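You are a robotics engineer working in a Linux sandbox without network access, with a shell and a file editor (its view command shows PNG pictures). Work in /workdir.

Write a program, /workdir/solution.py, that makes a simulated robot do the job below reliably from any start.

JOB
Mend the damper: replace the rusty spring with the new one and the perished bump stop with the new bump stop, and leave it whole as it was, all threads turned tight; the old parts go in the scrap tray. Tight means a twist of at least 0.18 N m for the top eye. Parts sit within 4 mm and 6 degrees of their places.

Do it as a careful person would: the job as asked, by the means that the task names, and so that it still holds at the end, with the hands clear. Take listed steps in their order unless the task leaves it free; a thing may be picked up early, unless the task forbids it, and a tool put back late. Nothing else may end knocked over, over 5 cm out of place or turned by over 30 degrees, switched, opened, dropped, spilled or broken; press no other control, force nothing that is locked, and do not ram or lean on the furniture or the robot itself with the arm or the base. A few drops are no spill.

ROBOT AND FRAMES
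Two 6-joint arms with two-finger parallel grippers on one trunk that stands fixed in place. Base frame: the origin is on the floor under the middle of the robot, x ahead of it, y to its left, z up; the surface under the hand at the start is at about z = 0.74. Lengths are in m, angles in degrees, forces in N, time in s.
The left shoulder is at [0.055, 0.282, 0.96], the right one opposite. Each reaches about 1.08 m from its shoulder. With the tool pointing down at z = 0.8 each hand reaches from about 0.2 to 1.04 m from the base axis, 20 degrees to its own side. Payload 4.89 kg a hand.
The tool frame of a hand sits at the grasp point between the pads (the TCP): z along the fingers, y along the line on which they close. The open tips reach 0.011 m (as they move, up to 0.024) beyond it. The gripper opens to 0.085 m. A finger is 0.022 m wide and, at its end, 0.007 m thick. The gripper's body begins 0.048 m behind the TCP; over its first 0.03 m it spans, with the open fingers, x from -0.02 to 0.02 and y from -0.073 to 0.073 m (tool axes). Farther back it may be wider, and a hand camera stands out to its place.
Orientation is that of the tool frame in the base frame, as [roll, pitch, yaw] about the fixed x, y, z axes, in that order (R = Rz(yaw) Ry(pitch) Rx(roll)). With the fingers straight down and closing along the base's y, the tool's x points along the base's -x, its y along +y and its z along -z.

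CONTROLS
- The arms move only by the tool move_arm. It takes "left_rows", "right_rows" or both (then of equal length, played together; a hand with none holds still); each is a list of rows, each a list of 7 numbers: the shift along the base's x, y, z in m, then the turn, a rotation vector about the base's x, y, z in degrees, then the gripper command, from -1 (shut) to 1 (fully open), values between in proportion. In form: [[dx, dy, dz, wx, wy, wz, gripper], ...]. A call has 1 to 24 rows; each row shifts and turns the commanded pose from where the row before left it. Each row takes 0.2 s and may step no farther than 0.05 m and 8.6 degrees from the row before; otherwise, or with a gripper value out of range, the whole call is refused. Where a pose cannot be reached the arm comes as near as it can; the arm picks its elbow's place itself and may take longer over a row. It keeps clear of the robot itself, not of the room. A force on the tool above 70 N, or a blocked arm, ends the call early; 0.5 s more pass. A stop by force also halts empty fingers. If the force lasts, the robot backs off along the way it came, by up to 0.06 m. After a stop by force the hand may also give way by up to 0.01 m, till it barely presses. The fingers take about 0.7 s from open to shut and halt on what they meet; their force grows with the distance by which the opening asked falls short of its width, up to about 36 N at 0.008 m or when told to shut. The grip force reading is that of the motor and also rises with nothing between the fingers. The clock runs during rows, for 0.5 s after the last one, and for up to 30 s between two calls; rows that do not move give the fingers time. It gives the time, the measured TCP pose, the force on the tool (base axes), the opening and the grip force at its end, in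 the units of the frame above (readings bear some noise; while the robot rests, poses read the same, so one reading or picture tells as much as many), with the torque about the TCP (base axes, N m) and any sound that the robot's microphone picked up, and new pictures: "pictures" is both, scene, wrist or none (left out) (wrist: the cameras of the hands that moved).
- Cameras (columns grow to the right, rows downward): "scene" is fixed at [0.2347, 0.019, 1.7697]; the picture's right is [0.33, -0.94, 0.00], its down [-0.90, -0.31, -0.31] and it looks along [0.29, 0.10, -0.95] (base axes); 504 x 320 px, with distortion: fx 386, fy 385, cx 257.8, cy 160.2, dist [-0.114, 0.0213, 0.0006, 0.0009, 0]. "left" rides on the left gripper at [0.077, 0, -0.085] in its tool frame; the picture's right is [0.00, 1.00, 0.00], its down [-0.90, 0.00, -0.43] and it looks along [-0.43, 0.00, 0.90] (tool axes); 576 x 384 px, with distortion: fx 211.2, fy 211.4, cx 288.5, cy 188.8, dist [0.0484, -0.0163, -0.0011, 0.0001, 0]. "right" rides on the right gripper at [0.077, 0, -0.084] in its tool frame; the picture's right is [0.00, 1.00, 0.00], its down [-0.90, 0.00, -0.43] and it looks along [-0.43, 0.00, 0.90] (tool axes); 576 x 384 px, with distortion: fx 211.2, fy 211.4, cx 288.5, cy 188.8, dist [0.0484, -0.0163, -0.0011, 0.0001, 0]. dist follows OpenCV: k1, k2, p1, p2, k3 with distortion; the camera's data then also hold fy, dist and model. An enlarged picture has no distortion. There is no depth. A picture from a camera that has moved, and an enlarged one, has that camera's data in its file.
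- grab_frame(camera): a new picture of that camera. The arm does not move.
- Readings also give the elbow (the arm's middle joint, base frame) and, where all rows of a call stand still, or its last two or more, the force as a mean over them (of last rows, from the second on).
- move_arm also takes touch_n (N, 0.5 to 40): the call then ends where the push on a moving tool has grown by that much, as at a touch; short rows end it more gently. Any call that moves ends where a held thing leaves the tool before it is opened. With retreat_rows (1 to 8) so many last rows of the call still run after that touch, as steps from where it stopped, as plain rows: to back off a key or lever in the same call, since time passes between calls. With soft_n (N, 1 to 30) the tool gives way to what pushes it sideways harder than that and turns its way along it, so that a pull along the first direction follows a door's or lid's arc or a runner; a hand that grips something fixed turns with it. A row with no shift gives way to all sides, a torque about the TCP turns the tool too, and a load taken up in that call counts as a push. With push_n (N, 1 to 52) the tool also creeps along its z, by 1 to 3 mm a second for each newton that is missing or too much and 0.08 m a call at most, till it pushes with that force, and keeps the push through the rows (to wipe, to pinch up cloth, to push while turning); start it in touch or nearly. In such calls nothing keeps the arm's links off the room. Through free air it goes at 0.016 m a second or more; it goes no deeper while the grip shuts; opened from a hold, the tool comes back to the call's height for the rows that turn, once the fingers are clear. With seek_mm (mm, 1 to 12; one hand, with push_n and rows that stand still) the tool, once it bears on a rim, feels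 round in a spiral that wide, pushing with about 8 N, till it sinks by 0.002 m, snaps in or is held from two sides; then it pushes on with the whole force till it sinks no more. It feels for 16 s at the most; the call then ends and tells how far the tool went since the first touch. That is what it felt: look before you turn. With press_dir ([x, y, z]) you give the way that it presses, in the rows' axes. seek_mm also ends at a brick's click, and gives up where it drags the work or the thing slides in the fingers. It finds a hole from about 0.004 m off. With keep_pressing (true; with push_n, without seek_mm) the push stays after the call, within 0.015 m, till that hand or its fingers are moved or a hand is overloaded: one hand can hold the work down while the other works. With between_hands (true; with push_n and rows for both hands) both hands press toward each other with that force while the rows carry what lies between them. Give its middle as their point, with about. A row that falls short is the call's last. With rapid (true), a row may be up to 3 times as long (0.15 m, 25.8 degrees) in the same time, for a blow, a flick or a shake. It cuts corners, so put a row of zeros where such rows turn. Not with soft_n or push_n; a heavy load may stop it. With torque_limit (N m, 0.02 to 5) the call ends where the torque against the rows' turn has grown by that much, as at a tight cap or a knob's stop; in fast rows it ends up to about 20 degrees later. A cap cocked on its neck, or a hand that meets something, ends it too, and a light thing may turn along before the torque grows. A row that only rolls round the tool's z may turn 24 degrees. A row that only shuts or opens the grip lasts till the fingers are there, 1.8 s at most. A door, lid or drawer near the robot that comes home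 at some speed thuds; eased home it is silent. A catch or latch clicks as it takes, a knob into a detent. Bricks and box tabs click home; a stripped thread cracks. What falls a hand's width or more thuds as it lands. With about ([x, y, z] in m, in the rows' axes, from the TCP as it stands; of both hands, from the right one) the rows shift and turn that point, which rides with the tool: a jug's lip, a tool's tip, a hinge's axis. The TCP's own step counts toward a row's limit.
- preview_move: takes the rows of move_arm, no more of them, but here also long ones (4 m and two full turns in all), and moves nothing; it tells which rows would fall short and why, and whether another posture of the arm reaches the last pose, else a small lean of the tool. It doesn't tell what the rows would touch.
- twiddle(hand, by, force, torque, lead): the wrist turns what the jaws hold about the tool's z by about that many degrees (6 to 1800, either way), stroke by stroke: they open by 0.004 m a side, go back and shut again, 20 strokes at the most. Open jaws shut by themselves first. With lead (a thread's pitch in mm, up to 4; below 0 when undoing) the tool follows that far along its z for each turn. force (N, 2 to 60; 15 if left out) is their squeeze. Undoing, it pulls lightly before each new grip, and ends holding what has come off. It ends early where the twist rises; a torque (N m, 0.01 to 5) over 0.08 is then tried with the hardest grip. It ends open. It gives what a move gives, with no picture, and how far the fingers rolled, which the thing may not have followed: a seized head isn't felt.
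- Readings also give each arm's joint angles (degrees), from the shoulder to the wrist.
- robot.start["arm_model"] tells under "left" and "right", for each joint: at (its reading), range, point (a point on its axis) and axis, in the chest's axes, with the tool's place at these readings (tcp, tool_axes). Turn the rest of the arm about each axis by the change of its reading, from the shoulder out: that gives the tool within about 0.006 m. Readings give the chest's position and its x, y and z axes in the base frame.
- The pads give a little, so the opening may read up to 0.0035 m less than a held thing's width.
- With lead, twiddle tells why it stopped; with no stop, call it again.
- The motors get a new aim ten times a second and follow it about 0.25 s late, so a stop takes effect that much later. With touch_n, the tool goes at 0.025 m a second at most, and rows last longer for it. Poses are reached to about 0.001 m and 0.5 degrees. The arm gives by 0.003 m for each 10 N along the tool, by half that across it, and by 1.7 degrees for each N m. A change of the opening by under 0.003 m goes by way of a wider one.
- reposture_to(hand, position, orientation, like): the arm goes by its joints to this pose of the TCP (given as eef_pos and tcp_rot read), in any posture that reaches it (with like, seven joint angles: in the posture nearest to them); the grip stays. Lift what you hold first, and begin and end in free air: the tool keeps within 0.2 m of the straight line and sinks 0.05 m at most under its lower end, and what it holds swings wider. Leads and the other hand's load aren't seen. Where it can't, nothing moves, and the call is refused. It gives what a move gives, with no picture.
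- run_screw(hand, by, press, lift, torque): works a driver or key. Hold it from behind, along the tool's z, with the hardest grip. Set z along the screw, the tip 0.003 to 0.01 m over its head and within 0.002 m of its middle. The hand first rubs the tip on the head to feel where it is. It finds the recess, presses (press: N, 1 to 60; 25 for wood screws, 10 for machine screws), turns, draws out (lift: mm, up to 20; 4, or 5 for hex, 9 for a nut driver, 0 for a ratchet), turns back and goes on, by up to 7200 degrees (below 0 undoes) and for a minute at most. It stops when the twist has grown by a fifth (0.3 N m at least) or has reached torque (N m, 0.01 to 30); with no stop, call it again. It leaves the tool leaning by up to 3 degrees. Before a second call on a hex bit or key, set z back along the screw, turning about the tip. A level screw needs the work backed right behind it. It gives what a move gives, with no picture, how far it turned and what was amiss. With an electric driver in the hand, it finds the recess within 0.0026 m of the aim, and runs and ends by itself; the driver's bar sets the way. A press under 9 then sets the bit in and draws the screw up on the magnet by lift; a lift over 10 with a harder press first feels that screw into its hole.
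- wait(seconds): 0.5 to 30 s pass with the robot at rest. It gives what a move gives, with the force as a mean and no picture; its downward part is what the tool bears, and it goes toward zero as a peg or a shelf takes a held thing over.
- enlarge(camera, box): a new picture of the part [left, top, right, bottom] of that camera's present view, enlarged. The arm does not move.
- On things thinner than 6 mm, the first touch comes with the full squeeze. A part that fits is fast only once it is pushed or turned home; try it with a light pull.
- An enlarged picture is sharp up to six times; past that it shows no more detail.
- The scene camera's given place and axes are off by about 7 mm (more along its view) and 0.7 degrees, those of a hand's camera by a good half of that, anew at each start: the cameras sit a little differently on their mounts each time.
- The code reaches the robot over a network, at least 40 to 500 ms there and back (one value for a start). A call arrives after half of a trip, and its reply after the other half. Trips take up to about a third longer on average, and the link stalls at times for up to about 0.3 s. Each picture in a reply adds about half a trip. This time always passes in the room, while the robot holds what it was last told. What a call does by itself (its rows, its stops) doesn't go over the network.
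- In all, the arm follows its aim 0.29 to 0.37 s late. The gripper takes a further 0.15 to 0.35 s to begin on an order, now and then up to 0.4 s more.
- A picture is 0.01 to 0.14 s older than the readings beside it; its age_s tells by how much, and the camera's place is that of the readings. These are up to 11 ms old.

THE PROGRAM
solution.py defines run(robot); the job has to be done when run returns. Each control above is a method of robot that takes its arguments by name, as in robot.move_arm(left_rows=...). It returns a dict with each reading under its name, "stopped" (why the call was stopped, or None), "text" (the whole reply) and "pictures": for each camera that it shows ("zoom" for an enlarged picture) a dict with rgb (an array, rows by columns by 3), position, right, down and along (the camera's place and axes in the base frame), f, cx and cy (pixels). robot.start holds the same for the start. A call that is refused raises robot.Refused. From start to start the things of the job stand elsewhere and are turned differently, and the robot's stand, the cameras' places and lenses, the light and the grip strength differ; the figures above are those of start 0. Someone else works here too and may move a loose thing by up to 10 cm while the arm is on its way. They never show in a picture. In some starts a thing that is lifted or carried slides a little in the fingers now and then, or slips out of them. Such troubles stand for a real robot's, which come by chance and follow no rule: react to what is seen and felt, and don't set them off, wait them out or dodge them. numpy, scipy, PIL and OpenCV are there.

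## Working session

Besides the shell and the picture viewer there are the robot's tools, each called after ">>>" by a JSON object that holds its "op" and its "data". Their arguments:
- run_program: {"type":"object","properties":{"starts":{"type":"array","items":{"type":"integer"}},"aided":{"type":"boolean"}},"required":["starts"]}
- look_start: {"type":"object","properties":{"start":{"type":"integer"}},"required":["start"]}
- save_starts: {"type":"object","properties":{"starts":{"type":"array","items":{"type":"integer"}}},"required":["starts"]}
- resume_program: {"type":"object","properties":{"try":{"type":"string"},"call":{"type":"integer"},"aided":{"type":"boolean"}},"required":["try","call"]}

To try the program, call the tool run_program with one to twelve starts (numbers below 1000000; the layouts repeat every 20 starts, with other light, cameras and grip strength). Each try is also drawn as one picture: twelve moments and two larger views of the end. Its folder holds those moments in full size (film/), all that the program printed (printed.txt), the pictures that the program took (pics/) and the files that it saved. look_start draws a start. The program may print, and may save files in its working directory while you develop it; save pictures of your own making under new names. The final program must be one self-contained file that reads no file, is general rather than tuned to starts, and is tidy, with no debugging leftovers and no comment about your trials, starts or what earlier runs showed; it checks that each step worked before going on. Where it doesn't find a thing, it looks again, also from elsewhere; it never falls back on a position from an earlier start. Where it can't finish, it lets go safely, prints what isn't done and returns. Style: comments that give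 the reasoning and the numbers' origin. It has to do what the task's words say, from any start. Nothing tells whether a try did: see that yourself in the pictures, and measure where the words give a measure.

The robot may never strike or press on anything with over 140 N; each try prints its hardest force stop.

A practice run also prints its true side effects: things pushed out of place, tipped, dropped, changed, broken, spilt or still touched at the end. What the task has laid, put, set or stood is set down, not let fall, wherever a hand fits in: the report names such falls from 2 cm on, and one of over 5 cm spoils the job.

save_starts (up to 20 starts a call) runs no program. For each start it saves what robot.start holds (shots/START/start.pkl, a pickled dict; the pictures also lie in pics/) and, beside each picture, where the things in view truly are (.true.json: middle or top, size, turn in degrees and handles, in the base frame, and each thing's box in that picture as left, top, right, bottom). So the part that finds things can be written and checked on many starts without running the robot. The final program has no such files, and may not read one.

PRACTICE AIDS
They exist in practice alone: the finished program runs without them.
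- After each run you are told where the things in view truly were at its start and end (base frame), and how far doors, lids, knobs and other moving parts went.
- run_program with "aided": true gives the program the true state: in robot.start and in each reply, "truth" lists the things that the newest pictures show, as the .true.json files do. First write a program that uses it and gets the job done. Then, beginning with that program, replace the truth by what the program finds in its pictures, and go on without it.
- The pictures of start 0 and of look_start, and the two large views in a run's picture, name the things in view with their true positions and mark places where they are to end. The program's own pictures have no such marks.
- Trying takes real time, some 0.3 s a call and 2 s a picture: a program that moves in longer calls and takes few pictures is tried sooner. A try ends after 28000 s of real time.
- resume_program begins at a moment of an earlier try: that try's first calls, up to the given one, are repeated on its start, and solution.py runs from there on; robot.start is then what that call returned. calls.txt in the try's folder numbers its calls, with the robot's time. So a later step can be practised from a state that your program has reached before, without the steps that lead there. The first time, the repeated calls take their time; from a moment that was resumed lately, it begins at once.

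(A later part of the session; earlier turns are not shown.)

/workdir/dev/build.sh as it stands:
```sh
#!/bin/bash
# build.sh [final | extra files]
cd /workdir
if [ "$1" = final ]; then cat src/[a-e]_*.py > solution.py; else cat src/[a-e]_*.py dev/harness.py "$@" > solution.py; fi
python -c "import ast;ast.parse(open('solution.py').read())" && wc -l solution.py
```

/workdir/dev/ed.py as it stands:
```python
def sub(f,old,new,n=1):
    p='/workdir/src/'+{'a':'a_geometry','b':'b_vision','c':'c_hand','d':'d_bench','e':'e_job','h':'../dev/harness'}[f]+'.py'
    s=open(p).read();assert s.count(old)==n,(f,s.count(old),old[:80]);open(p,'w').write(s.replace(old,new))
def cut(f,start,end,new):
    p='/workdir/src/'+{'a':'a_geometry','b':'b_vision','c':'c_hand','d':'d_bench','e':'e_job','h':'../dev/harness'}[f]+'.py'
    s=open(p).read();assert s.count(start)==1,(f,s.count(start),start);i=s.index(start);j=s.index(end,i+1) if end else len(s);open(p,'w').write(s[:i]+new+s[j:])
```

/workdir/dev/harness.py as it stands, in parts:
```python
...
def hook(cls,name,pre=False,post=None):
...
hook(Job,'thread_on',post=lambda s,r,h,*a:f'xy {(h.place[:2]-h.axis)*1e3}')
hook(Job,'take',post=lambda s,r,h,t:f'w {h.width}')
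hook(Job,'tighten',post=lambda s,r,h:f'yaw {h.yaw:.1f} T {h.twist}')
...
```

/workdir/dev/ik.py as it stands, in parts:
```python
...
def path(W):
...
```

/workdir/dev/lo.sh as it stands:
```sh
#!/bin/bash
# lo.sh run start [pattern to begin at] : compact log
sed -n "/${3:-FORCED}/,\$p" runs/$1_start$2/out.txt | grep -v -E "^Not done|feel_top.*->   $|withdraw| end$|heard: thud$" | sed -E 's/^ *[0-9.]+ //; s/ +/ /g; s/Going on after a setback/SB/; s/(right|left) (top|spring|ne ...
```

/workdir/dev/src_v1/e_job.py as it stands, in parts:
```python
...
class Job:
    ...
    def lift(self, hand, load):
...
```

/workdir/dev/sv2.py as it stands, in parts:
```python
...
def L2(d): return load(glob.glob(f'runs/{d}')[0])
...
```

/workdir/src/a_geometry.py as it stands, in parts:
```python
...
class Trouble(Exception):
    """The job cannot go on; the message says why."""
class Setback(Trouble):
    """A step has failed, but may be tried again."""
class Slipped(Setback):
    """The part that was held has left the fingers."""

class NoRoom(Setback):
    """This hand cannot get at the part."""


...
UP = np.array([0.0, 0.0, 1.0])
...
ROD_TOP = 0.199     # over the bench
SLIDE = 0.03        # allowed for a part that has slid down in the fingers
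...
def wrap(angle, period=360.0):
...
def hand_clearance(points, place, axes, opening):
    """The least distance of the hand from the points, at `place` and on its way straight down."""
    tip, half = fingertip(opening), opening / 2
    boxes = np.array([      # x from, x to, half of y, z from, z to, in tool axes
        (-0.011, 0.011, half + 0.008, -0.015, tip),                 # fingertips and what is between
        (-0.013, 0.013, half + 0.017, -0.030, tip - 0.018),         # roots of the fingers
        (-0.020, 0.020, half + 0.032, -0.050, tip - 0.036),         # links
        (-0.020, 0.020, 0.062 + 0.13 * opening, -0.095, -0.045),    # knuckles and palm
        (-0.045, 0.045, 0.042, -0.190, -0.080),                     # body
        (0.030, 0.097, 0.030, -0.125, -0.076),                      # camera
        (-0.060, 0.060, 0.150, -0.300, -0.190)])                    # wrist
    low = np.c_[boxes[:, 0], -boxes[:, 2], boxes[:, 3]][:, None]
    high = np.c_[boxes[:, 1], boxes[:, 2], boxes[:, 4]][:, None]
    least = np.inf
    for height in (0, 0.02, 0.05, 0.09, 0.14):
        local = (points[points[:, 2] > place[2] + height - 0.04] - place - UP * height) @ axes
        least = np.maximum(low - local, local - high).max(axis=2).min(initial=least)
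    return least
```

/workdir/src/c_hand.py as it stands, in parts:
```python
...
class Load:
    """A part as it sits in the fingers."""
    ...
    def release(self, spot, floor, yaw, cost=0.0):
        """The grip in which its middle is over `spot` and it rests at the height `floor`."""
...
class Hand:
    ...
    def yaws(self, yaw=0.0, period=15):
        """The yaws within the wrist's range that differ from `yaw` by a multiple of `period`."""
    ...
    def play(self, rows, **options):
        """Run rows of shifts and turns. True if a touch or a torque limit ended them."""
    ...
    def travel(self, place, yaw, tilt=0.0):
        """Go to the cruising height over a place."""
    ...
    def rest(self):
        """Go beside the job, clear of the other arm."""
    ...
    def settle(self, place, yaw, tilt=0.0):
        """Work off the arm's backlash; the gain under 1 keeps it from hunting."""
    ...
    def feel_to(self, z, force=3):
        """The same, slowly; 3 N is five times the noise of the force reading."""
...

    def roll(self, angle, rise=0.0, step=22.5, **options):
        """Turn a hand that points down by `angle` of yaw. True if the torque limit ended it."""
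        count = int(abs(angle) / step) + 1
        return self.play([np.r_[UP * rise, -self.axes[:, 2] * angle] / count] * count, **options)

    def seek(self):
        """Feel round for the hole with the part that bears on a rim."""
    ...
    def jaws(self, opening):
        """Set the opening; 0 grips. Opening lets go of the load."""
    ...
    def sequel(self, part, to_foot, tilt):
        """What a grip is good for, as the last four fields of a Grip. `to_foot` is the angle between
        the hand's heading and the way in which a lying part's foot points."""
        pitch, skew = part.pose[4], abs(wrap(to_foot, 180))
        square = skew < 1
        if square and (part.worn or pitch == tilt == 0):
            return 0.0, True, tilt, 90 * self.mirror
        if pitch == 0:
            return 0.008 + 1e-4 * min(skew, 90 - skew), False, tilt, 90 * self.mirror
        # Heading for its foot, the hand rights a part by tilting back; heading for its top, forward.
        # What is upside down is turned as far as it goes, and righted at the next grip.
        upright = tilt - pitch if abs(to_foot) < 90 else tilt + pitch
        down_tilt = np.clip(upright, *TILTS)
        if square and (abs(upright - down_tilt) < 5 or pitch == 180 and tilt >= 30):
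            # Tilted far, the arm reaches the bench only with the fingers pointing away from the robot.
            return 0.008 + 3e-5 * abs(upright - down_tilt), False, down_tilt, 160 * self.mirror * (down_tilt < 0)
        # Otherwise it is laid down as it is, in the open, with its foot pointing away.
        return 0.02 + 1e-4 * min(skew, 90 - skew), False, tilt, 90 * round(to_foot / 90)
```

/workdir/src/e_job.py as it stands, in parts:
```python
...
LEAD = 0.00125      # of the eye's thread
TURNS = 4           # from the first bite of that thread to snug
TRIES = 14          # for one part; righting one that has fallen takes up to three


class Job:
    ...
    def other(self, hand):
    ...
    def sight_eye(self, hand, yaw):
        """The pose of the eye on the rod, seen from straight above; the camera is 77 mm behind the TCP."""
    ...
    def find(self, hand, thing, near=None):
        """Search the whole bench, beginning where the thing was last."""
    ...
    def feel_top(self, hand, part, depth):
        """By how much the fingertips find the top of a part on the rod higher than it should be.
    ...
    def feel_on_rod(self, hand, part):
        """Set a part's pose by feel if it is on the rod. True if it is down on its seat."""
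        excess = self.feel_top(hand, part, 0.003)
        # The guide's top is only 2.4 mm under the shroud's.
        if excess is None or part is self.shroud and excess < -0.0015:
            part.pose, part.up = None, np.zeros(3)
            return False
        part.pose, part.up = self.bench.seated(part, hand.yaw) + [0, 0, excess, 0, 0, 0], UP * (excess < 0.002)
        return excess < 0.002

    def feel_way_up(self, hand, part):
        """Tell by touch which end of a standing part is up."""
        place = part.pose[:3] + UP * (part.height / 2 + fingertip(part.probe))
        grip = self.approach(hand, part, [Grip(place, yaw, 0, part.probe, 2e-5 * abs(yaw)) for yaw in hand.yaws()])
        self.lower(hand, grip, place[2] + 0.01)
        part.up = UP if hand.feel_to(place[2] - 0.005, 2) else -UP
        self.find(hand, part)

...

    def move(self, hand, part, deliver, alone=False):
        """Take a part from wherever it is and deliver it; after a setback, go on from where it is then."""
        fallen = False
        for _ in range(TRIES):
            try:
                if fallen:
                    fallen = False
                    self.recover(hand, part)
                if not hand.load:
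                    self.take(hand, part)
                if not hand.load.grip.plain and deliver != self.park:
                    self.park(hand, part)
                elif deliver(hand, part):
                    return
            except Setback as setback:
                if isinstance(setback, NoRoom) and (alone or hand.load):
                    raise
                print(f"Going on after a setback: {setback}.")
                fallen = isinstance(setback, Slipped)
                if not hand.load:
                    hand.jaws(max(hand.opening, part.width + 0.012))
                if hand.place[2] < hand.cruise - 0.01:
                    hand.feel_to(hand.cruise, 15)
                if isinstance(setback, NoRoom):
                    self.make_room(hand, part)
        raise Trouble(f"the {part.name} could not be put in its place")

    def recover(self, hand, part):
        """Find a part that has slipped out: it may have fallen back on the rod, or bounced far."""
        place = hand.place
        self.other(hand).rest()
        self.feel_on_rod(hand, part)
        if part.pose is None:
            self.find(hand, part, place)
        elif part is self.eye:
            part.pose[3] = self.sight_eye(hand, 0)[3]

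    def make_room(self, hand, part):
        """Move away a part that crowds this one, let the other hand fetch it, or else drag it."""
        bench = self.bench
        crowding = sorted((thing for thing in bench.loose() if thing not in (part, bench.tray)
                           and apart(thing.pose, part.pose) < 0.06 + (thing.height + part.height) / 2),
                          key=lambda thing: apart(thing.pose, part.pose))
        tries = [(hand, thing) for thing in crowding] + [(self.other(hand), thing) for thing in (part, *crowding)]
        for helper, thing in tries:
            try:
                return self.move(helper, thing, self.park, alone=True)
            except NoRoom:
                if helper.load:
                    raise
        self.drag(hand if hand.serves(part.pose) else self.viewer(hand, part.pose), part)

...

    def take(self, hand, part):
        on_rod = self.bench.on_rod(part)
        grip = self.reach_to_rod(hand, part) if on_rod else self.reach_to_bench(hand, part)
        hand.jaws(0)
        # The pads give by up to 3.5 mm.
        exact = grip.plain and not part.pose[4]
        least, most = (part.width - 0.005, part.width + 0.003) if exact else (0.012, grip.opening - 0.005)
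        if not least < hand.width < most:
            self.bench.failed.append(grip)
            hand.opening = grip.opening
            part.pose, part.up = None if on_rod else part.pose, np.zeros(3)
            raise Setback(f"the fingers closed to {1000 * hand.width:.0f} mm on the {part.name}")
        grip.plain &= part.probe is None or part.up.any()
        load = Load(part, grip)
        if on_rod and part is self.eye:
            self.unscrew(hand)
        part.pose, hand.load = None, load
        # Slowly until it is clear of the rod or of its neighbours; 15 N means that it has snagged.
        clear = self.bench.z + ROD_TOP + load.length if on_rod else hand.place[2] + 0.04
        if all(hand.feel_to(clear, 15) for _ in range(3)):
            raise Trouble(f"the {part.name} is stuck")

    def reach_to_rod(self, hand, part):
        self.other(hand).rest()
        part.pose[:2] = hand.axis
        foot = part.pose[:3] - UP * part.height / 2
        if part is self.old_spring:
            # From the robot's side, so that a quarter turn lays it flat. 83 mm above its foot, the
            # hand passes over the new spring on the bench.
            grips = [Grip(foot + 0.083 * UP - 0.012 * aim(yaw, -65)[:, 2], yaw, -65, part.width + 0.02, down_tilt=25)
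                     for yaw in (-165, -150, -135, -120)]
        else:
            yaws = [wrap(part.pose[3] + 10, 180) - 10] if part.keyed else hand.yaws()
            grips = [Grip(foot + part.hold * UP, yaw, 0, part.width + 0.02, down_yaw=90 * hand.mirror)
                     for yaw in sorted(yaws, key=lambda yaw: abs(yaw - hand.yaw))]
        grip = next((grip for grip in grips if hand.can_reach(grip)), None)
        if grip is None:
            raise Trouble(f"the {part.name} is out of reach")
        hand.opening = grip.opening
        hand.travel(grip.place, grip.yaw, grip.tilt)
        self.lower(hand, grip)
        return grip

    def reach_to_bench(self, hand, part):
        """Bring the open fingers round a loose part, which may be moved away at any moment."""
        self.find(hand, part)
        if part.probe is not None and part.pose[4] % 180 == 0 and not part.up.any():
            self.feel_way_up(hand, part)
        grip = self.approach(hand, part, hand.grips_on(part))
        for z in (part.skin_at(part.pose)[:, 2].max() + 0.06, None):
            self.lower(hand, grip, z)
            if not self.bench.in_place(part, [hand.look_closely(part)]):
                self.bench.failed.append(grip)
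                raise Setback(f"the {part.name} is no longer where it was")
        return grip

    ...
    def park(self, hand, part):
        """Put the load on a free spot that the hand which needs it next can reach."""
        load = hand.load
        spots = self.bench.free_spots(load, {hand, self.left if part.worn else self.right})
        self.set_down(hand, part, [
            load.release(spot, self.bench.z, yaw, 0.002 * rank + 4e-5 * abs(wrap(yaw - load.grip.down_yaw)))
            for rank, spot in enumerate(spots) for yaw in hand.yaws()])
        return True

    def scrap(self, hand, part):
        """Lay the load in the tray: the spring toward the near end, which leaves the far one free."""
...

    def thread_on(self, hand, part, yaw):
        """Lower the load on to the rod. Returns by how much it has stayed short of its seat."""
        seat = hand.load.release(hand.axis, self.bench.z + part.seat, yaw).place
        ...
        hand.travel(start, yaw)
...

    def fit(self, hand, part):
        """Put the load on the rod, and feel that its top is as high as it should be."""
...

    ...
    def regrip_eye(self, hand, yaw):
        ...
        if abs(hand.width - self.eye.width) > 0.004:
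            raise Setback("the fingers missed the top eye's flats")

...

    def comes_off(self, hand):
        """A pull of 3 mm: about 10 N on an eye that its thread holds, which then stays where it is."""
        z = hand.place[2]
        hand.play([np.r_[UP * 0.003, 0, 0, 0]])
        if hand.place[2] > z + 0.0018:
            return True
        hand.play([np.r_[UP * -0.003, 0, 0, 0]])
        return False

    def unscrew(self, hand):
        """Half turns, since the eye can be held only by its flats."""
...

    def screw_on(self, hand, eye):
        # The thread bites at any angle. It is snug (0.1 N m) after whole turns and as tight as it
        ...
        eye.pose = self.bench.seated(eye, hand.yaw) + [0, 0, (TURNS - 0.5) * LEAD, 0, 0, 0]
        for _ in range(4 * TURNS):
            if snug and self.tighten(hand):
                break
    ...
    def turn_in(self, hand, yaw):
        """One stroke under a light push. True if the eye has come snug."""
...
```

```bash
cd /workdir && cat > /tmp/e3.py <<'EOF'
import sys;sys.path.insert(0,'/workdir/dev')
from ed import *
sub('a','''        (-0.045, 0.045, 0.042, -0.190, -0.080),                     # body
''','''        (-0.040, 0.040, 0.050, -0.190, -0.080),                     # body
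        (-0.058, 0.000, 0.012, -0.190, -0.080),                     # the bulge opposite the camera
''')
sub('c','pitch == 180 and tilt >= 30','pitch == 180 and tilt == 30')
sub('c','''        # What is upside down is turned as far as it goes, and righted at the next grip.''','''        # What is upside down is laid on its side, and righted at the next grip.''')
sub('c','''    def roll(self''','''    def lift(self, z):
        """Slowly up. False if it is held back again and again by 15 N."""
        return not all(self.feel_to(z, 15) for _ in range(3))

    def roll(self''')
sub('e','''TRIES = 14          # for one part; righting one that has fallen takes up to three
''','''TRIES = 16          # for one part; righting one that has fallen takes up to five
BEYOND = 0.007      # a move that is to end in a touch aims this much farther; the arm can fall 3 mm short
''')
sub('e','self.feel_top(hand, part, 0.003)','self.feel_top(hand, part, BEYOND)')
sub('e','''        if excess is None or part is self.shroud and excess < -0.0015:''','''        if excess is None or excess < (-0.0015 if part is self.shroud else -0.004):''')
cut('e','''    def move(self''','''    def make_room''','''    def move(self, hand, part, deliver, alone=False):
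        """Take a part from wherever it is and deliver it; after a setback, go on from where it is then."""
        setback = None
        for _ in range(TRIES):
            try:
                if setback:
                    self.back_off(hand, part)
                    if isinstance(setback, NoRoom):
                        self.make_room(hand, part)
                    setback = None
                if not hand.load and part.pose is None and self.recover(hand, part) and deliver == self.fit:
                    return
                if not hand.load and not (deliver == self.screw_on and self.bench.on_rod(part)):
                    self.take(hand, part)
                if hand.load and not hand.load.grip.plain and deliver != self.park:
                    self.park(hand, part)
                elif deliver(hand, part):
                    return
            except Setback as error:
                if isinstance(error, NoRoom) and (alone or hand.load):
                    raise
                print(f"Going on after a setback: {error}.")
                setback = error
        raise Trouble(f"the {part.name} could not be put in its place")

    def back_off(self, hand, part):
        """Raise the hand; what is caught on the rod stays there."""
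        if hand.load and hand.place[2] < hand.cruise - 0.01 and not hand.lift(hand.cruise):
            hand.load = None
        if not hand.load:
            hand.jaws(max(hand.opening, part.width + 0.012))
            hand.lift(max(hand.place[2], hand.cruise))

    def recover(self, hand, part):
        """Find a lost part: it may have fallen on the rod, or bounced far. True if it is on its seat."""
        place = hand.place
        self.other(hand).rest()
        seated = self.feel_on_rod(hand, part)
        if part.pose is None:
            self.find(hand, part, place)
        elif part is self.eye:
            part.pose[3] = self.sight_eye(hand, 0)[3]
        return seated

''')
cut('e','''    def take(self''','''    def reach_to_rod''','''    def grasp(self, hand, part):
        """Shut the fingers on a part, and return the grip."""
        on_rod = self.bench.on_rod(part)
        grip = self.reach_to_rod(hand, part) if on_rod else self.reach_to_bench(hand, part)
        hand.jaws(0)
        # The pads give by up to 3.5 mm.
        exact = grip.plain and not part.pose[4]
        least, most = (part.width - 0.005, part.width + 0.003) if exact else (0.012, grip.opening - 0.005)
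        if not least < hand.width < most:
            self.bench.failed.append(grip)
            hand.opening = grip.opening
            part.pose, part.up = None if on_rod else part.pose, np.zeros(3)
            raise Setback(f"the fingers closed to {1000 * hand.width:.0f} mm on the {part.name}")
        return grip

    def take(self, hand, part):
        """Grip a part and lift it clear of the rod or of its neighbours."""
        on_rod = self.bench.on_rod(part)
        grip = self.grasp(hand, part)
        grip.plain &= part.probe is None or part.up.any()
        load = Load(part, grip)
        if on_rod and part is self.eye:
            self.unscrew(hand)
        part.pose, hand.load = None, load
        if not hand.lift(self.bench.z + ROD_TOP + load.length if on_rod else hand.place[2] + 0.04):
            raise Setback(f"the {part.name} is stuck")

''')
sub('e','''        if part.probe is not None and part.pose[4] % 180 == 0 and not part.up.any():
            self.feel_way_up(hand, part)
        grip = self.approach''','''        grip = self.approach''')
sub('e','''            for rank, spot in enumerate(spots) for yaw in hand.yaws()])
''','''            for rank, spot in enumerate(spots) for yaw in hand.yaws()])
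        if part.probe is not None and part.pose[4] % 180 == 0 and not part.up.any():
            self.feel_way_up(hand, part)
''')
cut('e','''    def thread_on(self''','''    def fit(self''','''    def thread_on(self, hand, part, yaw, seeks=3):
        """Lower the load on to the rod, feeling round for its hole where it bears too early.
        Returns by how much it has stayed short of its seat."""
        seat = hand.load.release(hand.axis, self.bench.z + part.seat, yaw).place
        start = seat + UP * (ROD_TOP - part.seat + SLIDE)
        hand.travel(start, yaw)
        hand.settle(start, yaw)
        hand.feel_to(seat[2] - BEYOND)
        for _ in range(seeks):
            if hand.place[2] > seat[2] + 0.0015:
                hand.seek()
                hand.feel_to(seat[2] - BEYOND)
        return hand.place[2] - seat[2]

''')
sub('e','''            raise Setback("the fingers missed the top eye's flats")''','''            self.eye.pose, hand.opening = None, 0.045
            raise Setback("the fingers missed the top eye's flats")''')
cut('e','''    def comes_off(self''','''    def unscrew''','''    def comes_off(self, hand):
        """A pull of 5 mm: about 15 N on an eye that its thread holds, which gives by 1 mm at most."""
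        z = hand.place[2]
        hand.play([np.r_[UP * 0.005, 0, 0, 0]])
        if hand.place[2] > z + 0.002:
            return True
        hand.play([np.r_[UP * -0.005, 0, 0, 0]])
        return False

''')
cut('e','''    def screw_on(self''','''        for _ in range(4 * TURNS):
            if snug''','''    def start_thread(self, hand, eye, yaw):
        """Set the eye on the rod and give it half a turn. It mostly finds the rod by itself; feeling
        round with an eye that is on already would only strain the thread."""
        for seeks in (0, 1):
            self.thread_on(hand, eye, yaw, seeks)
            self.turn_in(hand, yaw - 180)
            if not self.comes_off(hand):
                hand.load = None
                eye.pose = self.bench.seated(eye, hand.yaw) + [0, 0, (TURNS - 0.5) * LEAD, 0, 0, 0]
                return
        hand.load.grip.plain = False
        raise Setback("the top eye's thread did not bite")

    def screw_on(self, hand, eye):
        # The thread bites at any angle. It is snug (0.1 N m) after whole turns and as tight as it
        # was (0.36 N m) 24 degrees later, so from this yaw the eye ends facing as it did.
        start = np.clip(114 + wrap(self.eye_yaw + 24 - 114, 180), 105, 160)
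        if hand.load:
            self.start_thread(hand, eye, start)
        else:
            self.grasp(hand, eye)
        snug = False
''')
sub('h',"hook(Job,'take',post","hook(Job,'recover')\nhook(Job,'take',post")
EOF
python /tmp/e3.py && dev/build.sh
grep -n "Slipped" src/*
```

```text
1563 solution.py
src/a_geometry.py:35:class Slipped(Setback):
src/c_hand.py:91:                raise Slipped(f"the {part.name} slipped out of the fingers")
```

```bash
cd /workdir && python - <<'EOF'
import sys;sys.path.insert(0,'/workdir/dev')
from ed import *
cut('a','class Slipped','class NoRoom','')
sub('c','raise Slipped(','raise Setback(')
sub('e','hand.jaws(max(hand.opening, part.width + 0.012))','hand.jaws(hand.opening or max(hand.width, part.width) + 0.012)')
EOF
sed -i 's/raise Slipped/raise Setback/' dev/drops.py
cat > /tmp/x.py <<'EOF'
SEED=5;DROPS={'rusty spring':[1],'old bump stop':[1],'new bump stop':[1],'new spring':[1]};STOP_AFTER=('new spring',0)
EOF
dev/build.sh /tmp/x.py dev/drops.py
```

```text
1593 solution.py
```

>>> {"op": "run_program", "data": {"starts": [100,102,107,110,118,119], "aided": true}}

```text
start 100: the program ran to its end; ended at 1189 s after 627 calls; force stops 0; side effects: none; picture: runs/030_start100/film.png
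truly, at the start (base frame, m): new bump stop middle [0.585, -0.142, 0.75], turned -4.0 degrees; new spring middle [0.49, 0.062, 0.799], turned 68.0 degrees; blue shroud middle [0.555, 0.085, 0.893], turned -90.0 degrees; top eye middle [0.555, 0.085, 0.952], turned -90.0 degrees; rusty spring middle [0.555, 0.085, 0.861], turned -90.0 degrees; scrap top [0.546, 0.274, 0.744], turned -52.0 degrees; plug cap middle [0.555, 0.45, 0.764], turned -90.0 degrees; reed valve middle [0.635, 0.485, 0.771], turned -90.0 degrees; spark plug middle [0.635, 0.555, 0.794], turned -90.0 degrees
truly, at the end (base frame, m): 
was dropped.
the old bump stop was dropped.
the new bump stop was dropped.
the new spring was dropped.
the top eye has been moved.
Stopped: dev: done.
Not done: fit the new spring; fit the spring guide; fit the shroud; screw the top eye tight; check the tray.

start 102: the program ran to its end; ended at 1291 s after 713 calls; force stops 0; side effects: dp spring was dropped, not set down; dp spring old was dropped, not set down; picture: runs/030_start102/film.png
truly, at the start (base frame, m): new bump stop middle [0.473, -0.261, 0.75], turned -21.0 degrees; new spring middle [0.495, -0.149, 0.799], turned 111.0 degrees; blue shroud middle [0.605, -0.065, 0.893], turned -90.0 degrees; top eye middle [0.605, -0.065, 0.952], turned -90.0 degrees; rusty spring middle [0.605, -0.065, 0.861], turned -90.0 degrees; scrap top [0.547, 0.072, 0.744], turned -75.0 degrees; rubber bush middle [0.525, -0.405, 0.751], turned -90.0 degrees; rubber bush middle [0.583, -0.405, 0.751], turned -90.0 degrees; rubber bush middle [0.525, -0.465, 0.751], turned -90.0 degrees
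truly, at the end (base frame, m): 
the rusty spring was dropped.
the old bump stop was dropped.
the new bump stop was dropped.
the new spring was dropped.
Stopped: dev: done.
Not done: fit the new spring; fit the spring guide; fit the shroud; screw the top eye tight; check the tray.

start 107: the program ran to its end; ended at 772 s after 680 calls; force stops 0; side effects: none; picture: runs/030_start107/film.png
truly, at the start (base frame, m): new bump stop middle [0.768, -0.043, 0.75], turned 10.0 degrees; new spring middle [0.589, -0.116, 0.799], turned -21.0 degrees; blue shroud middle [0.655, -0.015, 0.893], turned -90.0 degrees; top eye middle [0.655, -0.015, 0.952], turned -90.0 degrees; rusty spring middle [0.655, -0.015, 0.861], turned -90.0 degrees; scrap top [0.61, 0.143, 0.744], turned -86.0 degrees
truly, at the end (base frame, m): new bump stop middle [0.794, -0.048, 0.75], turned 11.0 degrees; new spring middle [0.611, -0.145, 0.799], turned 124.0 degrees; spring guide middle [0.526, -0.011, 0.748], turned 48.0 degrees; blue shroud middle [0.655, -0.261, 0.779], turned 48.0 degrees; top eye middle [0.701, -0.156, 0.761], turned -90.0 degrees; rusty spring middle [0.467, -0.206, 0.757], turned 90.0 degrees; perished bump stop middle [0.655, -0.015, 0.885], turned -90.0 degrees; scrap top [0.61, 0.143, 0.744], turned -86.0 degrees; rubber bush middle [0.575, -0.415, 0.751], turned -90.0 degrees; rubber bush middle [0.575, -0.355, 0.751], turned -90.0 degrees; wheel hub middle [0.625, -0.545, 0.768], turned -90.0 degrees; rubber bush middle [0.633, -0.415, 0.751], turned -90.0 degrees; rubber bush middle [0.633, -0.355, 0.751], turned -90.0 degrees; plug cap middle [0.655, 0.35, 0.764], turned -90.0 degrees; spacer tube middle [0.695, -0.415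, 0.757], turned -90.0 degrees; spark plug middle [0.735, 0.455, 0.794], turned -90.0 degrees
o room for the rusty spring.
Stopped: dev: too many takes.
Not done: lay the rusty spring in the tray; lay the old bump stop in the tray; fit the new bump stop; fit the new spring; fit the spring guide; fit the shroud; screw the top eye tight; check the tray.

start 110: the program ran to its end; ended at 1233 s after 666 calls; force stops 0; side effects: dp spring on the floor; picture: runs/030_start110/film.png
truly, at the start (base frame, m): new bump stop middle [0.541, -0.071, 0.75], turned -85.0 degrees; new spring middle [0.646, -0.207, 0.799], turned -30.0 degrees; blue shroud middle [0.655, -0.115, 0.893], turned -90.0 degrees; top eye middle [0.655, -0.115, 0.952], turned -90.0 degrees; rusty spring middle [0.655, -0.115, 0.861], turned -90.0 degrees; scrap top [0.66, 0.082, 0.744], turned -83.0 degrees
truly, at the end (base frame, m): new bump stop middle [0.655, -0.114, 0.885], turned -176.0 degrees; new spring middle [0.057, -0.439, 0.017], turned 156.0 degrees; spring guide middle [0.533, -0.208, 0.748], turned -136.0 degrees; blue shroud middle [0.63, -0.319, 0.779], turned 48.0 degrees; top eye middle [0.731, -0.279, 0.761], turned 88.0 degrees; rusty spring middle [0.64, 0.08, 0.803], turned -138.0 degrees; perished bump stop middle [0.737, 0.093, 0.754], turned 73.0 degrees; scrap top [0.665, 0.083, 0.744], turned -83.0 degrees; rubber bush middle [0.575, -0.455, 0.751], turned -90.0 degrees; rubber bush middle [0.575, -0.515, 0.751], turned -90.0 degrees; head nut middle [0.59, 0.39, 0.749], turned -90.0 degrees; head nut middle [0.59, 0.34, 0.749], turned -90.0 degrees; rubber bush middle [0.633, -0.455, 0.751], turned -90.0 degrees; rubber bush middle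 [0.633, -0.515, 0.751], turned -90.0 degrees; head nut middle [0.59, 0.29, 0.749], turned -90.0 degrees; wheel hub middle [0.625, -0.645, 0.768], turned -90.0 degrees
as no room for the new bump stop.
the new bump stop is no longer where it was.
the new spring was dropped.
Stopped: the new spring is not to be found.
Not done: fit the new spring; fit the spring guide; fit the shroud; screw the top eye tight; check the tray.

start 118: the program ran to its end; ended at 834 s after 440 calls; force stops 0; side effects: none; picture: runs/030_start118/film.png
truly, at the start (base frame, m): new bump stop middle [0.564, -0.141, 0.75], turned -89.0 degrees; new spring middle [0.666, -0.159, 0.799], turned -153.0 degrees; blue shroud middle [0.605, -0.015, 0.893], turned -90.0 degrees; top eye middle [0.605, -0.015, 0.952], turned -90.0 degrees; rusty spring middle [0.605, -0.015, 0.861], turned -90.0 degrees; scrap top [0.586, 0.187, 0.744], turned -110.0 degrees; scrap tray middle [0.586, 0.187, 0.755], turned -110.0 degrees; plug cap middle [0.605, 0.35, 0.764], turned -90.0 degrees
truly, at the end (base frame, m): new bump stop middle [0.564, -0.141, 0.75], turned -89.0 degrees; new spring middle [0.666, -0.159, 0.799], turned -153.0 degrees; spring guide middle [0.425, -0.21, 0.748], turned 157.0 degrees; blue shroud middle [0.475, -0.025, 0.779], turned 47.0 degrees; top eye middle [0.61, -0.249, 0.761], turned -90.0 degrees; rusty spring middle [0.595, 0.186, 0.761], turned 70.0 degrees; perished bump stop middle [0.48, -0.13, 0.75], turned 47.0 degrees; scrap top [0.586, 0.187, 0.744], turned -110.0 degrees; rubber bush middle [0.525, -0.415, 0.751], turned -90.0 degrees; head nut middle [0.54, 0.44, 0.749], turned -90.0 degrees; head nut middle [0.54, 0.49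, 0.749], turned -90.0 degrees; rubber bush middle [0.525, -0.355, 0.751], turned -90.0 degrees; head nut middle [0.54, 0.39, 0.749], turned -90.0 degrees; wheel hub middle [0.575, -0.545, 0.768], turned -90.0 degrees; head nut middle [0.544, 0.342, 0.749], turned -86.0 degrees; rubber bush middle [0.583, -0.415, 0.751], turned -90.0 degrees
g was dropped.
the old bump stop was dropped.
Stopped: the old bump stop is not to be found.
Not done: lay the old bump stop in the tray; fit the new bump stop; fit the new spring; fit the spring guide; fit the shroud; screw the top eye tight; check the tray.

start 119: the program ran to its end; ended at 738 s after 361 calls; force stops 0; side effects: dp spring old was dropped, not set down; picture: runs/030_start119/film.png
truly, at the start (base frame, m): new bump stop middle [0.446, -0.144, 0.75], turned -47.0 degrees; new spring middle [0.605, -0.132, 0.799], turned -26.0 degrees; blue shroud middle [0.605, -0.015, 0.893], turned -90.0 degrees; top eye middle [0.605, -0.015, 0.952], turned -90.0 degrees; rusty spring middle [0.605, -0.015, 0.861], turned -90.0 degrees; scrap top [0.637, 0.14, 0.744], turned -80.0 degrees; scrap tray middle [0.637, 0.14, 0.755], turned -80.0 degrees
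truly, at the end (base frame, m): new bump stop middle [0.446, -0.144, 0.75], turned -47.0 degrees; new spring middle [0.605, -0.132, 0.799], turned -26.0 degrees; spring guide middle [0.476, -0.019, 0.748], turned 56.0 degrees; blue shroud middle [0.579, -0.242, 0.779], turned 57.0 degrees; top eye middle [0.681, -0.207, 0.761], turned -90.0 degrees; rusty spring middle [0.565, 0.142, 0.776], turned -162.0 degrees; perished bump stop middle [0.605, -0.015, 0.885], turned -90.0 degrees; scrap top [0.636, 0.142, 0.744], turned -81.0 degrees; rubber bush middle [0.525, -0.415, 0.751], turned -90.0 degrees; rubber bush middle [0.525, -0.355, 0.751], turned -90.0 degrees; wheel hub middle [0.575, -0.545, 0.768], turned -90.0 degrees; head nut middle [0.54, 0.34, 0.749], turned -90.0 degrees; rubber bush middle [0.583, -0.415, 0.751], turned -90.0 degrees; rubber bush middle [0.583, -0.355, 0.751], turned -90.0 degrees; plug cap middle [0.605, 0.35, 0.764], turned -90.0 degrees; spacer tube middle [0.645, -0.415, 0.757], turned -90.0 degrees
d met something 19 mm early.
Stopped: dev: too many takes.
Not done: lay the rusty spring in the tray; lay the old bump stop in the tray; fit the new bump stop; fit the new spring; fit the spring guide; fit the shroud; screw the top eye tight; check the tray.
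```

```bash
cd /workdir && echo == 107; dev/lo.sh 030 107 | head -44; echo == 119;  dev/lo.sh 030 119 | head -30
```

```text
== 107
#201 FORCED DROP rusty spring from [-10.4 -1.8] to [ 47.5 146.8] row 1 of 4 D [655.7 -15.5]
SB: the rusty spring was dropped.
#216 candidates rusty spring -> [[743, -24, 92, 90, 0]] true [0.741, -0.025, 0.757] 
#220 search left rusty spring -> True err [0.1 0.3 0.6] rest [90. 0.] tilt 90 q 0.62@90 0.62@90 0.62@90 
#220 recover left rusty spring -> False 
#224 search left rusty spring -> True err [0.2 0.7 0.6] rest [90. 0.] tilt 90 q 0.62@90 0.62@90 0.62@90 
#225 choose left rusty spring -> G([742.3 -47.9 769.6] y63 t0 o83 d0 p0) 
#237 MOVED new bump stop [0.773, -0.043, 0.75] [0.794, -0.048, 0.75] tilt 0
#237 MOVED rusty spring [0.741, -0.025, 0.757] [0.754, -0.025, 0.757] tilt 90
#238 take left rusty spring -> w 0.0359 
#239 choose left rusty spring -> G([ 440.2 -207.3 769.6] y0 t0 o79 d0 p1) 
#252 search left rusty spring -> True err [1.3 0.4 0.6] rest [90. 0.] tilt 90 q 0.66@90 0.66@90 0.66@90 
#257 search left rusty spring -> True err [ 1. -1.2 0.6] rest [90. 0.] tilt 90 q 0.66@90 0.66@90 0.66@90 
SB: the left hand has no room for the rusty spring.
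#335 > make_room left rusty spring
#335 > move left new spring True
#340 search left new spring -> True err [0.6 0.8 0.2] rest [0. 0.] tilt 0 q 0.92@0 0.26@90 0.26@90 
#341 choose left new spring -> G([ 589.6 -115.2 838.2] y45 t0 o57 d0 p1) 
#357 take left new spring -> w 0.0353 
#358 choose left new spring -> G([ 605.7 -165.5 838.2] y-90 t0 o53 d0 p1) 
#374 search left new spring -> True err [0.2 1.4 0.2] rest [0. 0.] tilt 0 q 0.93@0 0.23@90 0.23@90 
#379 search left rusty spring -> True err [ 1.2 -1.2 0.6] rest [90. 0.] tilt 90 q 0.66@90 0.66@90 0.66@90 
SB: the left hand has no room for the rusty spring.
#443 > make_room left rusty spring
#443 > move left new spring True
#448 search left new spring -> True err [0.2 1.4 0.2] rest [0. 0.] tilt 0 q 0.93@0 0.22@90 0.22@90 
#449 choose left new spring -> G([ 605.2 -163.6 838.2] y-45 t0 o57 d0 p1) 
#460 take left new spring -> w 0.0347 
#461 choose left new spring -> G([ 550.7 -110.5 838.2] y-90 t0 o53 d0 p1) 
#475 search left new spring -> True err [-0.2 1.2 0.2] rest [0. 0.] tilt 0 q 0.91@0 0.24@90 0.24@90 
#480 search left rusty spring -> True err [ 1.1 -1.2 0.6] rest [90. 0.] tilt 90 q 0.66@90 0.66@90 0.66@90 
SB: the left hand has no room for the rusty spring.
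#556 > make_room left rusty spring
#556 > move left new spring True
#561 search left new spring -> True err [-0.2 1.3 0.2] rest [0. 0.] tilt 0 q 0.90@0 0.22@90 0.22@90 
#562 choose left new spring -> G([ 551.8 -109.7 838.2] y-45 t0 o57 d0 p1) 
#578 take left new spring -> w 0.0355 
#579 choose left new spring -> G([ 610.7 -145.5 838.2] y-90 t0 o53 d0 p1) 
#594 search left new spring -> True err [-0.1 1.2 0.2] rest [0. 0.] tilt 0 q 0.95@0 0.23@90 0.23@90 
#599 search left rusty spring -> True err [ 1.1 -1.2 0.6] rest [90. 0.] tilt 90 q 0.66@90 0.66@90 0.66@90 
SB: the left hand has no room for the rusty spring.
#677 > make_room left rusty spring
#677 > move left new spring True
Stopped: dev: too many takes.
== 119
#208 FORCED DROP rusty spring from [-11.3 -4.9] to [-13.8 134.1] row 0 of 4 D [605.1 -13.8]
SB: the rusty spring was dropped.
#223 candidates rusty spring -> [[555, 138, 107, 90, 0]] true [0.555, 0.136, 0.776] 
#227 search left rusty spring -> True err [ 1.3 1.1 -14.7] rest [90. 0.] tilt 75 q 0.61@90 0.61@90 0.61@90 
#227 recover left rusty spring -> False 
#231 search left rusty spring -> True err [ 1.3 1.3 -14.7] rest [90. 0.] tilt 75 q 0.61@90 0.61@90 0.61@90 
SB: the left hand has no room for the rusty spring.
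#233 > make_room left rusty spring
#233 > move right rusty spring True
#238 search right rusty spring -> True err [ 2. 2.2 -14.7] rest [90. 0.] tilt 75 q 0.60@90 0.60@90 0.60@90 
#238 > drag left rusty spring
#243 search left rusty spring -> True err [ 1.3 1.3 -14.7] rest [90. 0.] tilt 75 q 0.61@90 0.61@90 0.61@90 
#244 choose left rusty spring -> G([548.3 142.6 802.5] y-45 t0 o0 d0 p1) 
#246 doubtful -> spring guide err [-0.6 1.1 0.4] rest [0. 0.] tilt 0 
#250 confirm left spring guide -> False err [-0.6 1.1 0.4] rest [0. 0.] tilt 0 q 0.42@0 0.33@53 0.33@53 
#254 candidates spring guide -> [] true [0.476, -0.019, 0.748] 
#254 search left spring guide -> False err [-0.6 1.1 0.4] rest [0. 0.] tilt 0 q 
SB: the left hand met something 20 mm early.
#261 MOVED rusty spring [0.555, 0.135, 0.776] [0.563, 0.141, 0.777] tilt 75
#267 search left rusty spring -> True err [ 2.2 1. -14.7] rest [90. 0.] tilt 75 q 0.60@90 0.60@90 0.60@90 
#268 choose left rusty spring -> G([573.4 120.2 773.3] y105 t0 o57 d0 p1) 
#270 doubtful -> spring guide err [-0.6 1.1 0.4] rest [0. 0.] tilt 0 
#274 search left spring guide -> True err [-1.2 0.3 0.4] rest [0. 0.] tilt 0 q 0.58@0 0.47@53 0.46@53 
SB: the left hand met something 10 mm early.
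#293 search left rusty spring -> True err [ 1.9 0.8 -14.7] rest [90. 0.] tilt 75 q 0.60@90 0.60@90 0.60@90 
#294 choose left rusty spring -> G([560.4 165.5 773.3] y-74 t0 o47 d0 p1) 
SB: the left hand met something 17 mm early.
#310 search left rusty spring -> True err [ 1.6 0.6 -14.7] rest [90. 0.] tilt 75 q 0.59@90 0.59@90 0.59@90 
SB: the left hand has no room for the rusty spring.
#312 > make_room left rusty spring
```

```bash
cd /workdir && dev/lo.sh 030 118 "FORCED DROP old" | head -8; cat dev/sv2.py | head -60
```

```text
#317 FORCED DROP old bump stop from [-1.5 -1.7] to [-16.6 116.8] row 0 of 3 D [605.3 -14.8]
SB: the old bump stop was dropped.
#332 candidates old bump stop -> [[489, -51, 0, 0, 0], [523, 334, 194, 90, 0]] true [0.524, 0.331, 0.754] 
#336 confirm left old bump stop -> False err [ -35.2 -381.8 -4. ] rest [0. 0.] tilt 64 q 0.00@0 -0.03@90 -0.03@90 
#340 search left old bump stop -> True err [-1.3 -1.6 -3.1] rest [90. 0.] tilt 64 q 0.82@90 0.80@90 0.78@90 
#340 recover left old bump stop -> False 
#344 search left old bump stop -> True err [-1.2 -1.5 -3.1] rest [90. 0.] tilt 64 q 0.82@90 0.80@90 0.79@90 
#345 choose left old bump stop -> G([525.2 329.6 768.2] y29 t-30 o50 d-30 p0) 
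"""offline access to logs of the harness"""
from sv import *
def L2(d): return load(glob.glob(f'runs/{d}')[0])
def view2(e): return View(pic(e),e['mount'],e['fingers'])
def bench2(e):
    B=Bench();B.z=e['z'];B.card=e['card'];B.clutter,B.open_cells=e['cells']
    for t in (*B.parts,B.tray,B.plate,B.damper): t.pose=e['poses'].get(t.name)
    return B
def thing(B,n): return [t for t in (*B.parts,B.tray,B.plate,B.damper) if t.name==n][0]
def bright(v): return (255*(np.clip(v.rgb,0,255)/255)**.7).astype(np.uint8)
if __name__=='__main__':
    # sv2.py run from to [colour] : the pictures of those calls with known outlines
    L=L2(sys.argv[1]);ims=[];lab=[]
    for e in L:
        if int(sys.argv[2])<=e['call']<=int(sys.argv[3]):
            v=view2(e);B=bench2(e);im=bright(v)
            for t in B.known(): draw(v,t.placed(t.pose),im)
            ims.append(im);lab.append(f"{e['call']} {e['tag'][-40:]}")
            if len(sys.argv)>4: ims.append((255*colour_share(v.rgb,sys.argv[4])*v.seen).astype(np.uint8));lab.append('')
    sheet(ims,'pics/v.png',2 if len(ims)<5 else 3,1 if len(ims)<10 else .7,labels=lab)
```

```bash
cd /workdir && dev/lo.sh 030 118 "FORCED DROP old" | sed -n '9,22p'; python - <<'EOF'
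import sys;sys.path.insert(0,'dev')
from sv2 import *
L=L2('030_start118')
print([(e['call'],e['tag'][-18:]) for e in L if 356<e['call']<395])
EOF
```

```text
#361 take left old bump stop -> w 0.0208 
#362 choose left old bump stop -> G([ 476. -127.1 768.2] y-45 t-30 o46 d0 p1) 
#375 confirm left old bump stop -> False err [-4.7 5.2 0.9] rest [0. 0.] tilt 90 q 0.00@0 -0.03@90 -0.03@90 
#379 candidates old bump stop -> [] true [0.48, -0.13, 0.75] 
#383 candidates old bump stop -> [] true [0.48, -0.13, 0.75] 
#388 candidates old bump stop -> [] true [0.48, -0.13, 0.75] 
#393 candidates old bump stop -> [] true [0.48, -0.13, 0.75] 
#398 candidates old bump stop -> [] true [0.48, -0.13, 0.75] 
#403 candidates old bump stop -> [] true [0.48, -0.13, 0.75] 
#407 candidates old bump stop -> [[493, 182, 0, 0, 0], [612, 202, 0, 0, 0], [654, 118, 0, 0, 0]] true [0.48, -0.13, 0.75] 
#411 confirm left old bump stop -> False err [ 12.6 311.8 4. ] rest [0. 0.] tilt 90 q 0.27@0 0.23@90 0.22@90 
#415 confirm left old bump stop -> False err [132.3 332. 4. ] rest [0. 0.] tilt 90 q 0.17@0 -0.03@90 -0.03@90 
#419 confirm left old bump stop -> False err [173.8 248.2 4. ] rest [0. 0.] tilt 90 q 0.06@0 0.04@90 0.04@90 
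#424 candidates old bump stop -> [] true [0.48, -0.13, 0.75] 
[(359, 'move/take'), (365, 'move'), (373, 'ove/search/confirm'), (375, 'ove/search/confirm'), (377, 'move/search'), (379, 'move/search'), (381, 'move/search'), (383, 'move/search'), (386, 'move/search'), (388, 'move/search'), (391, 'move/search'), (393, 'move/search')]
```

```bash
cd /workdir && python dev/sv2.py 030_start118 373 377 brown
```

```text
(no output)
```

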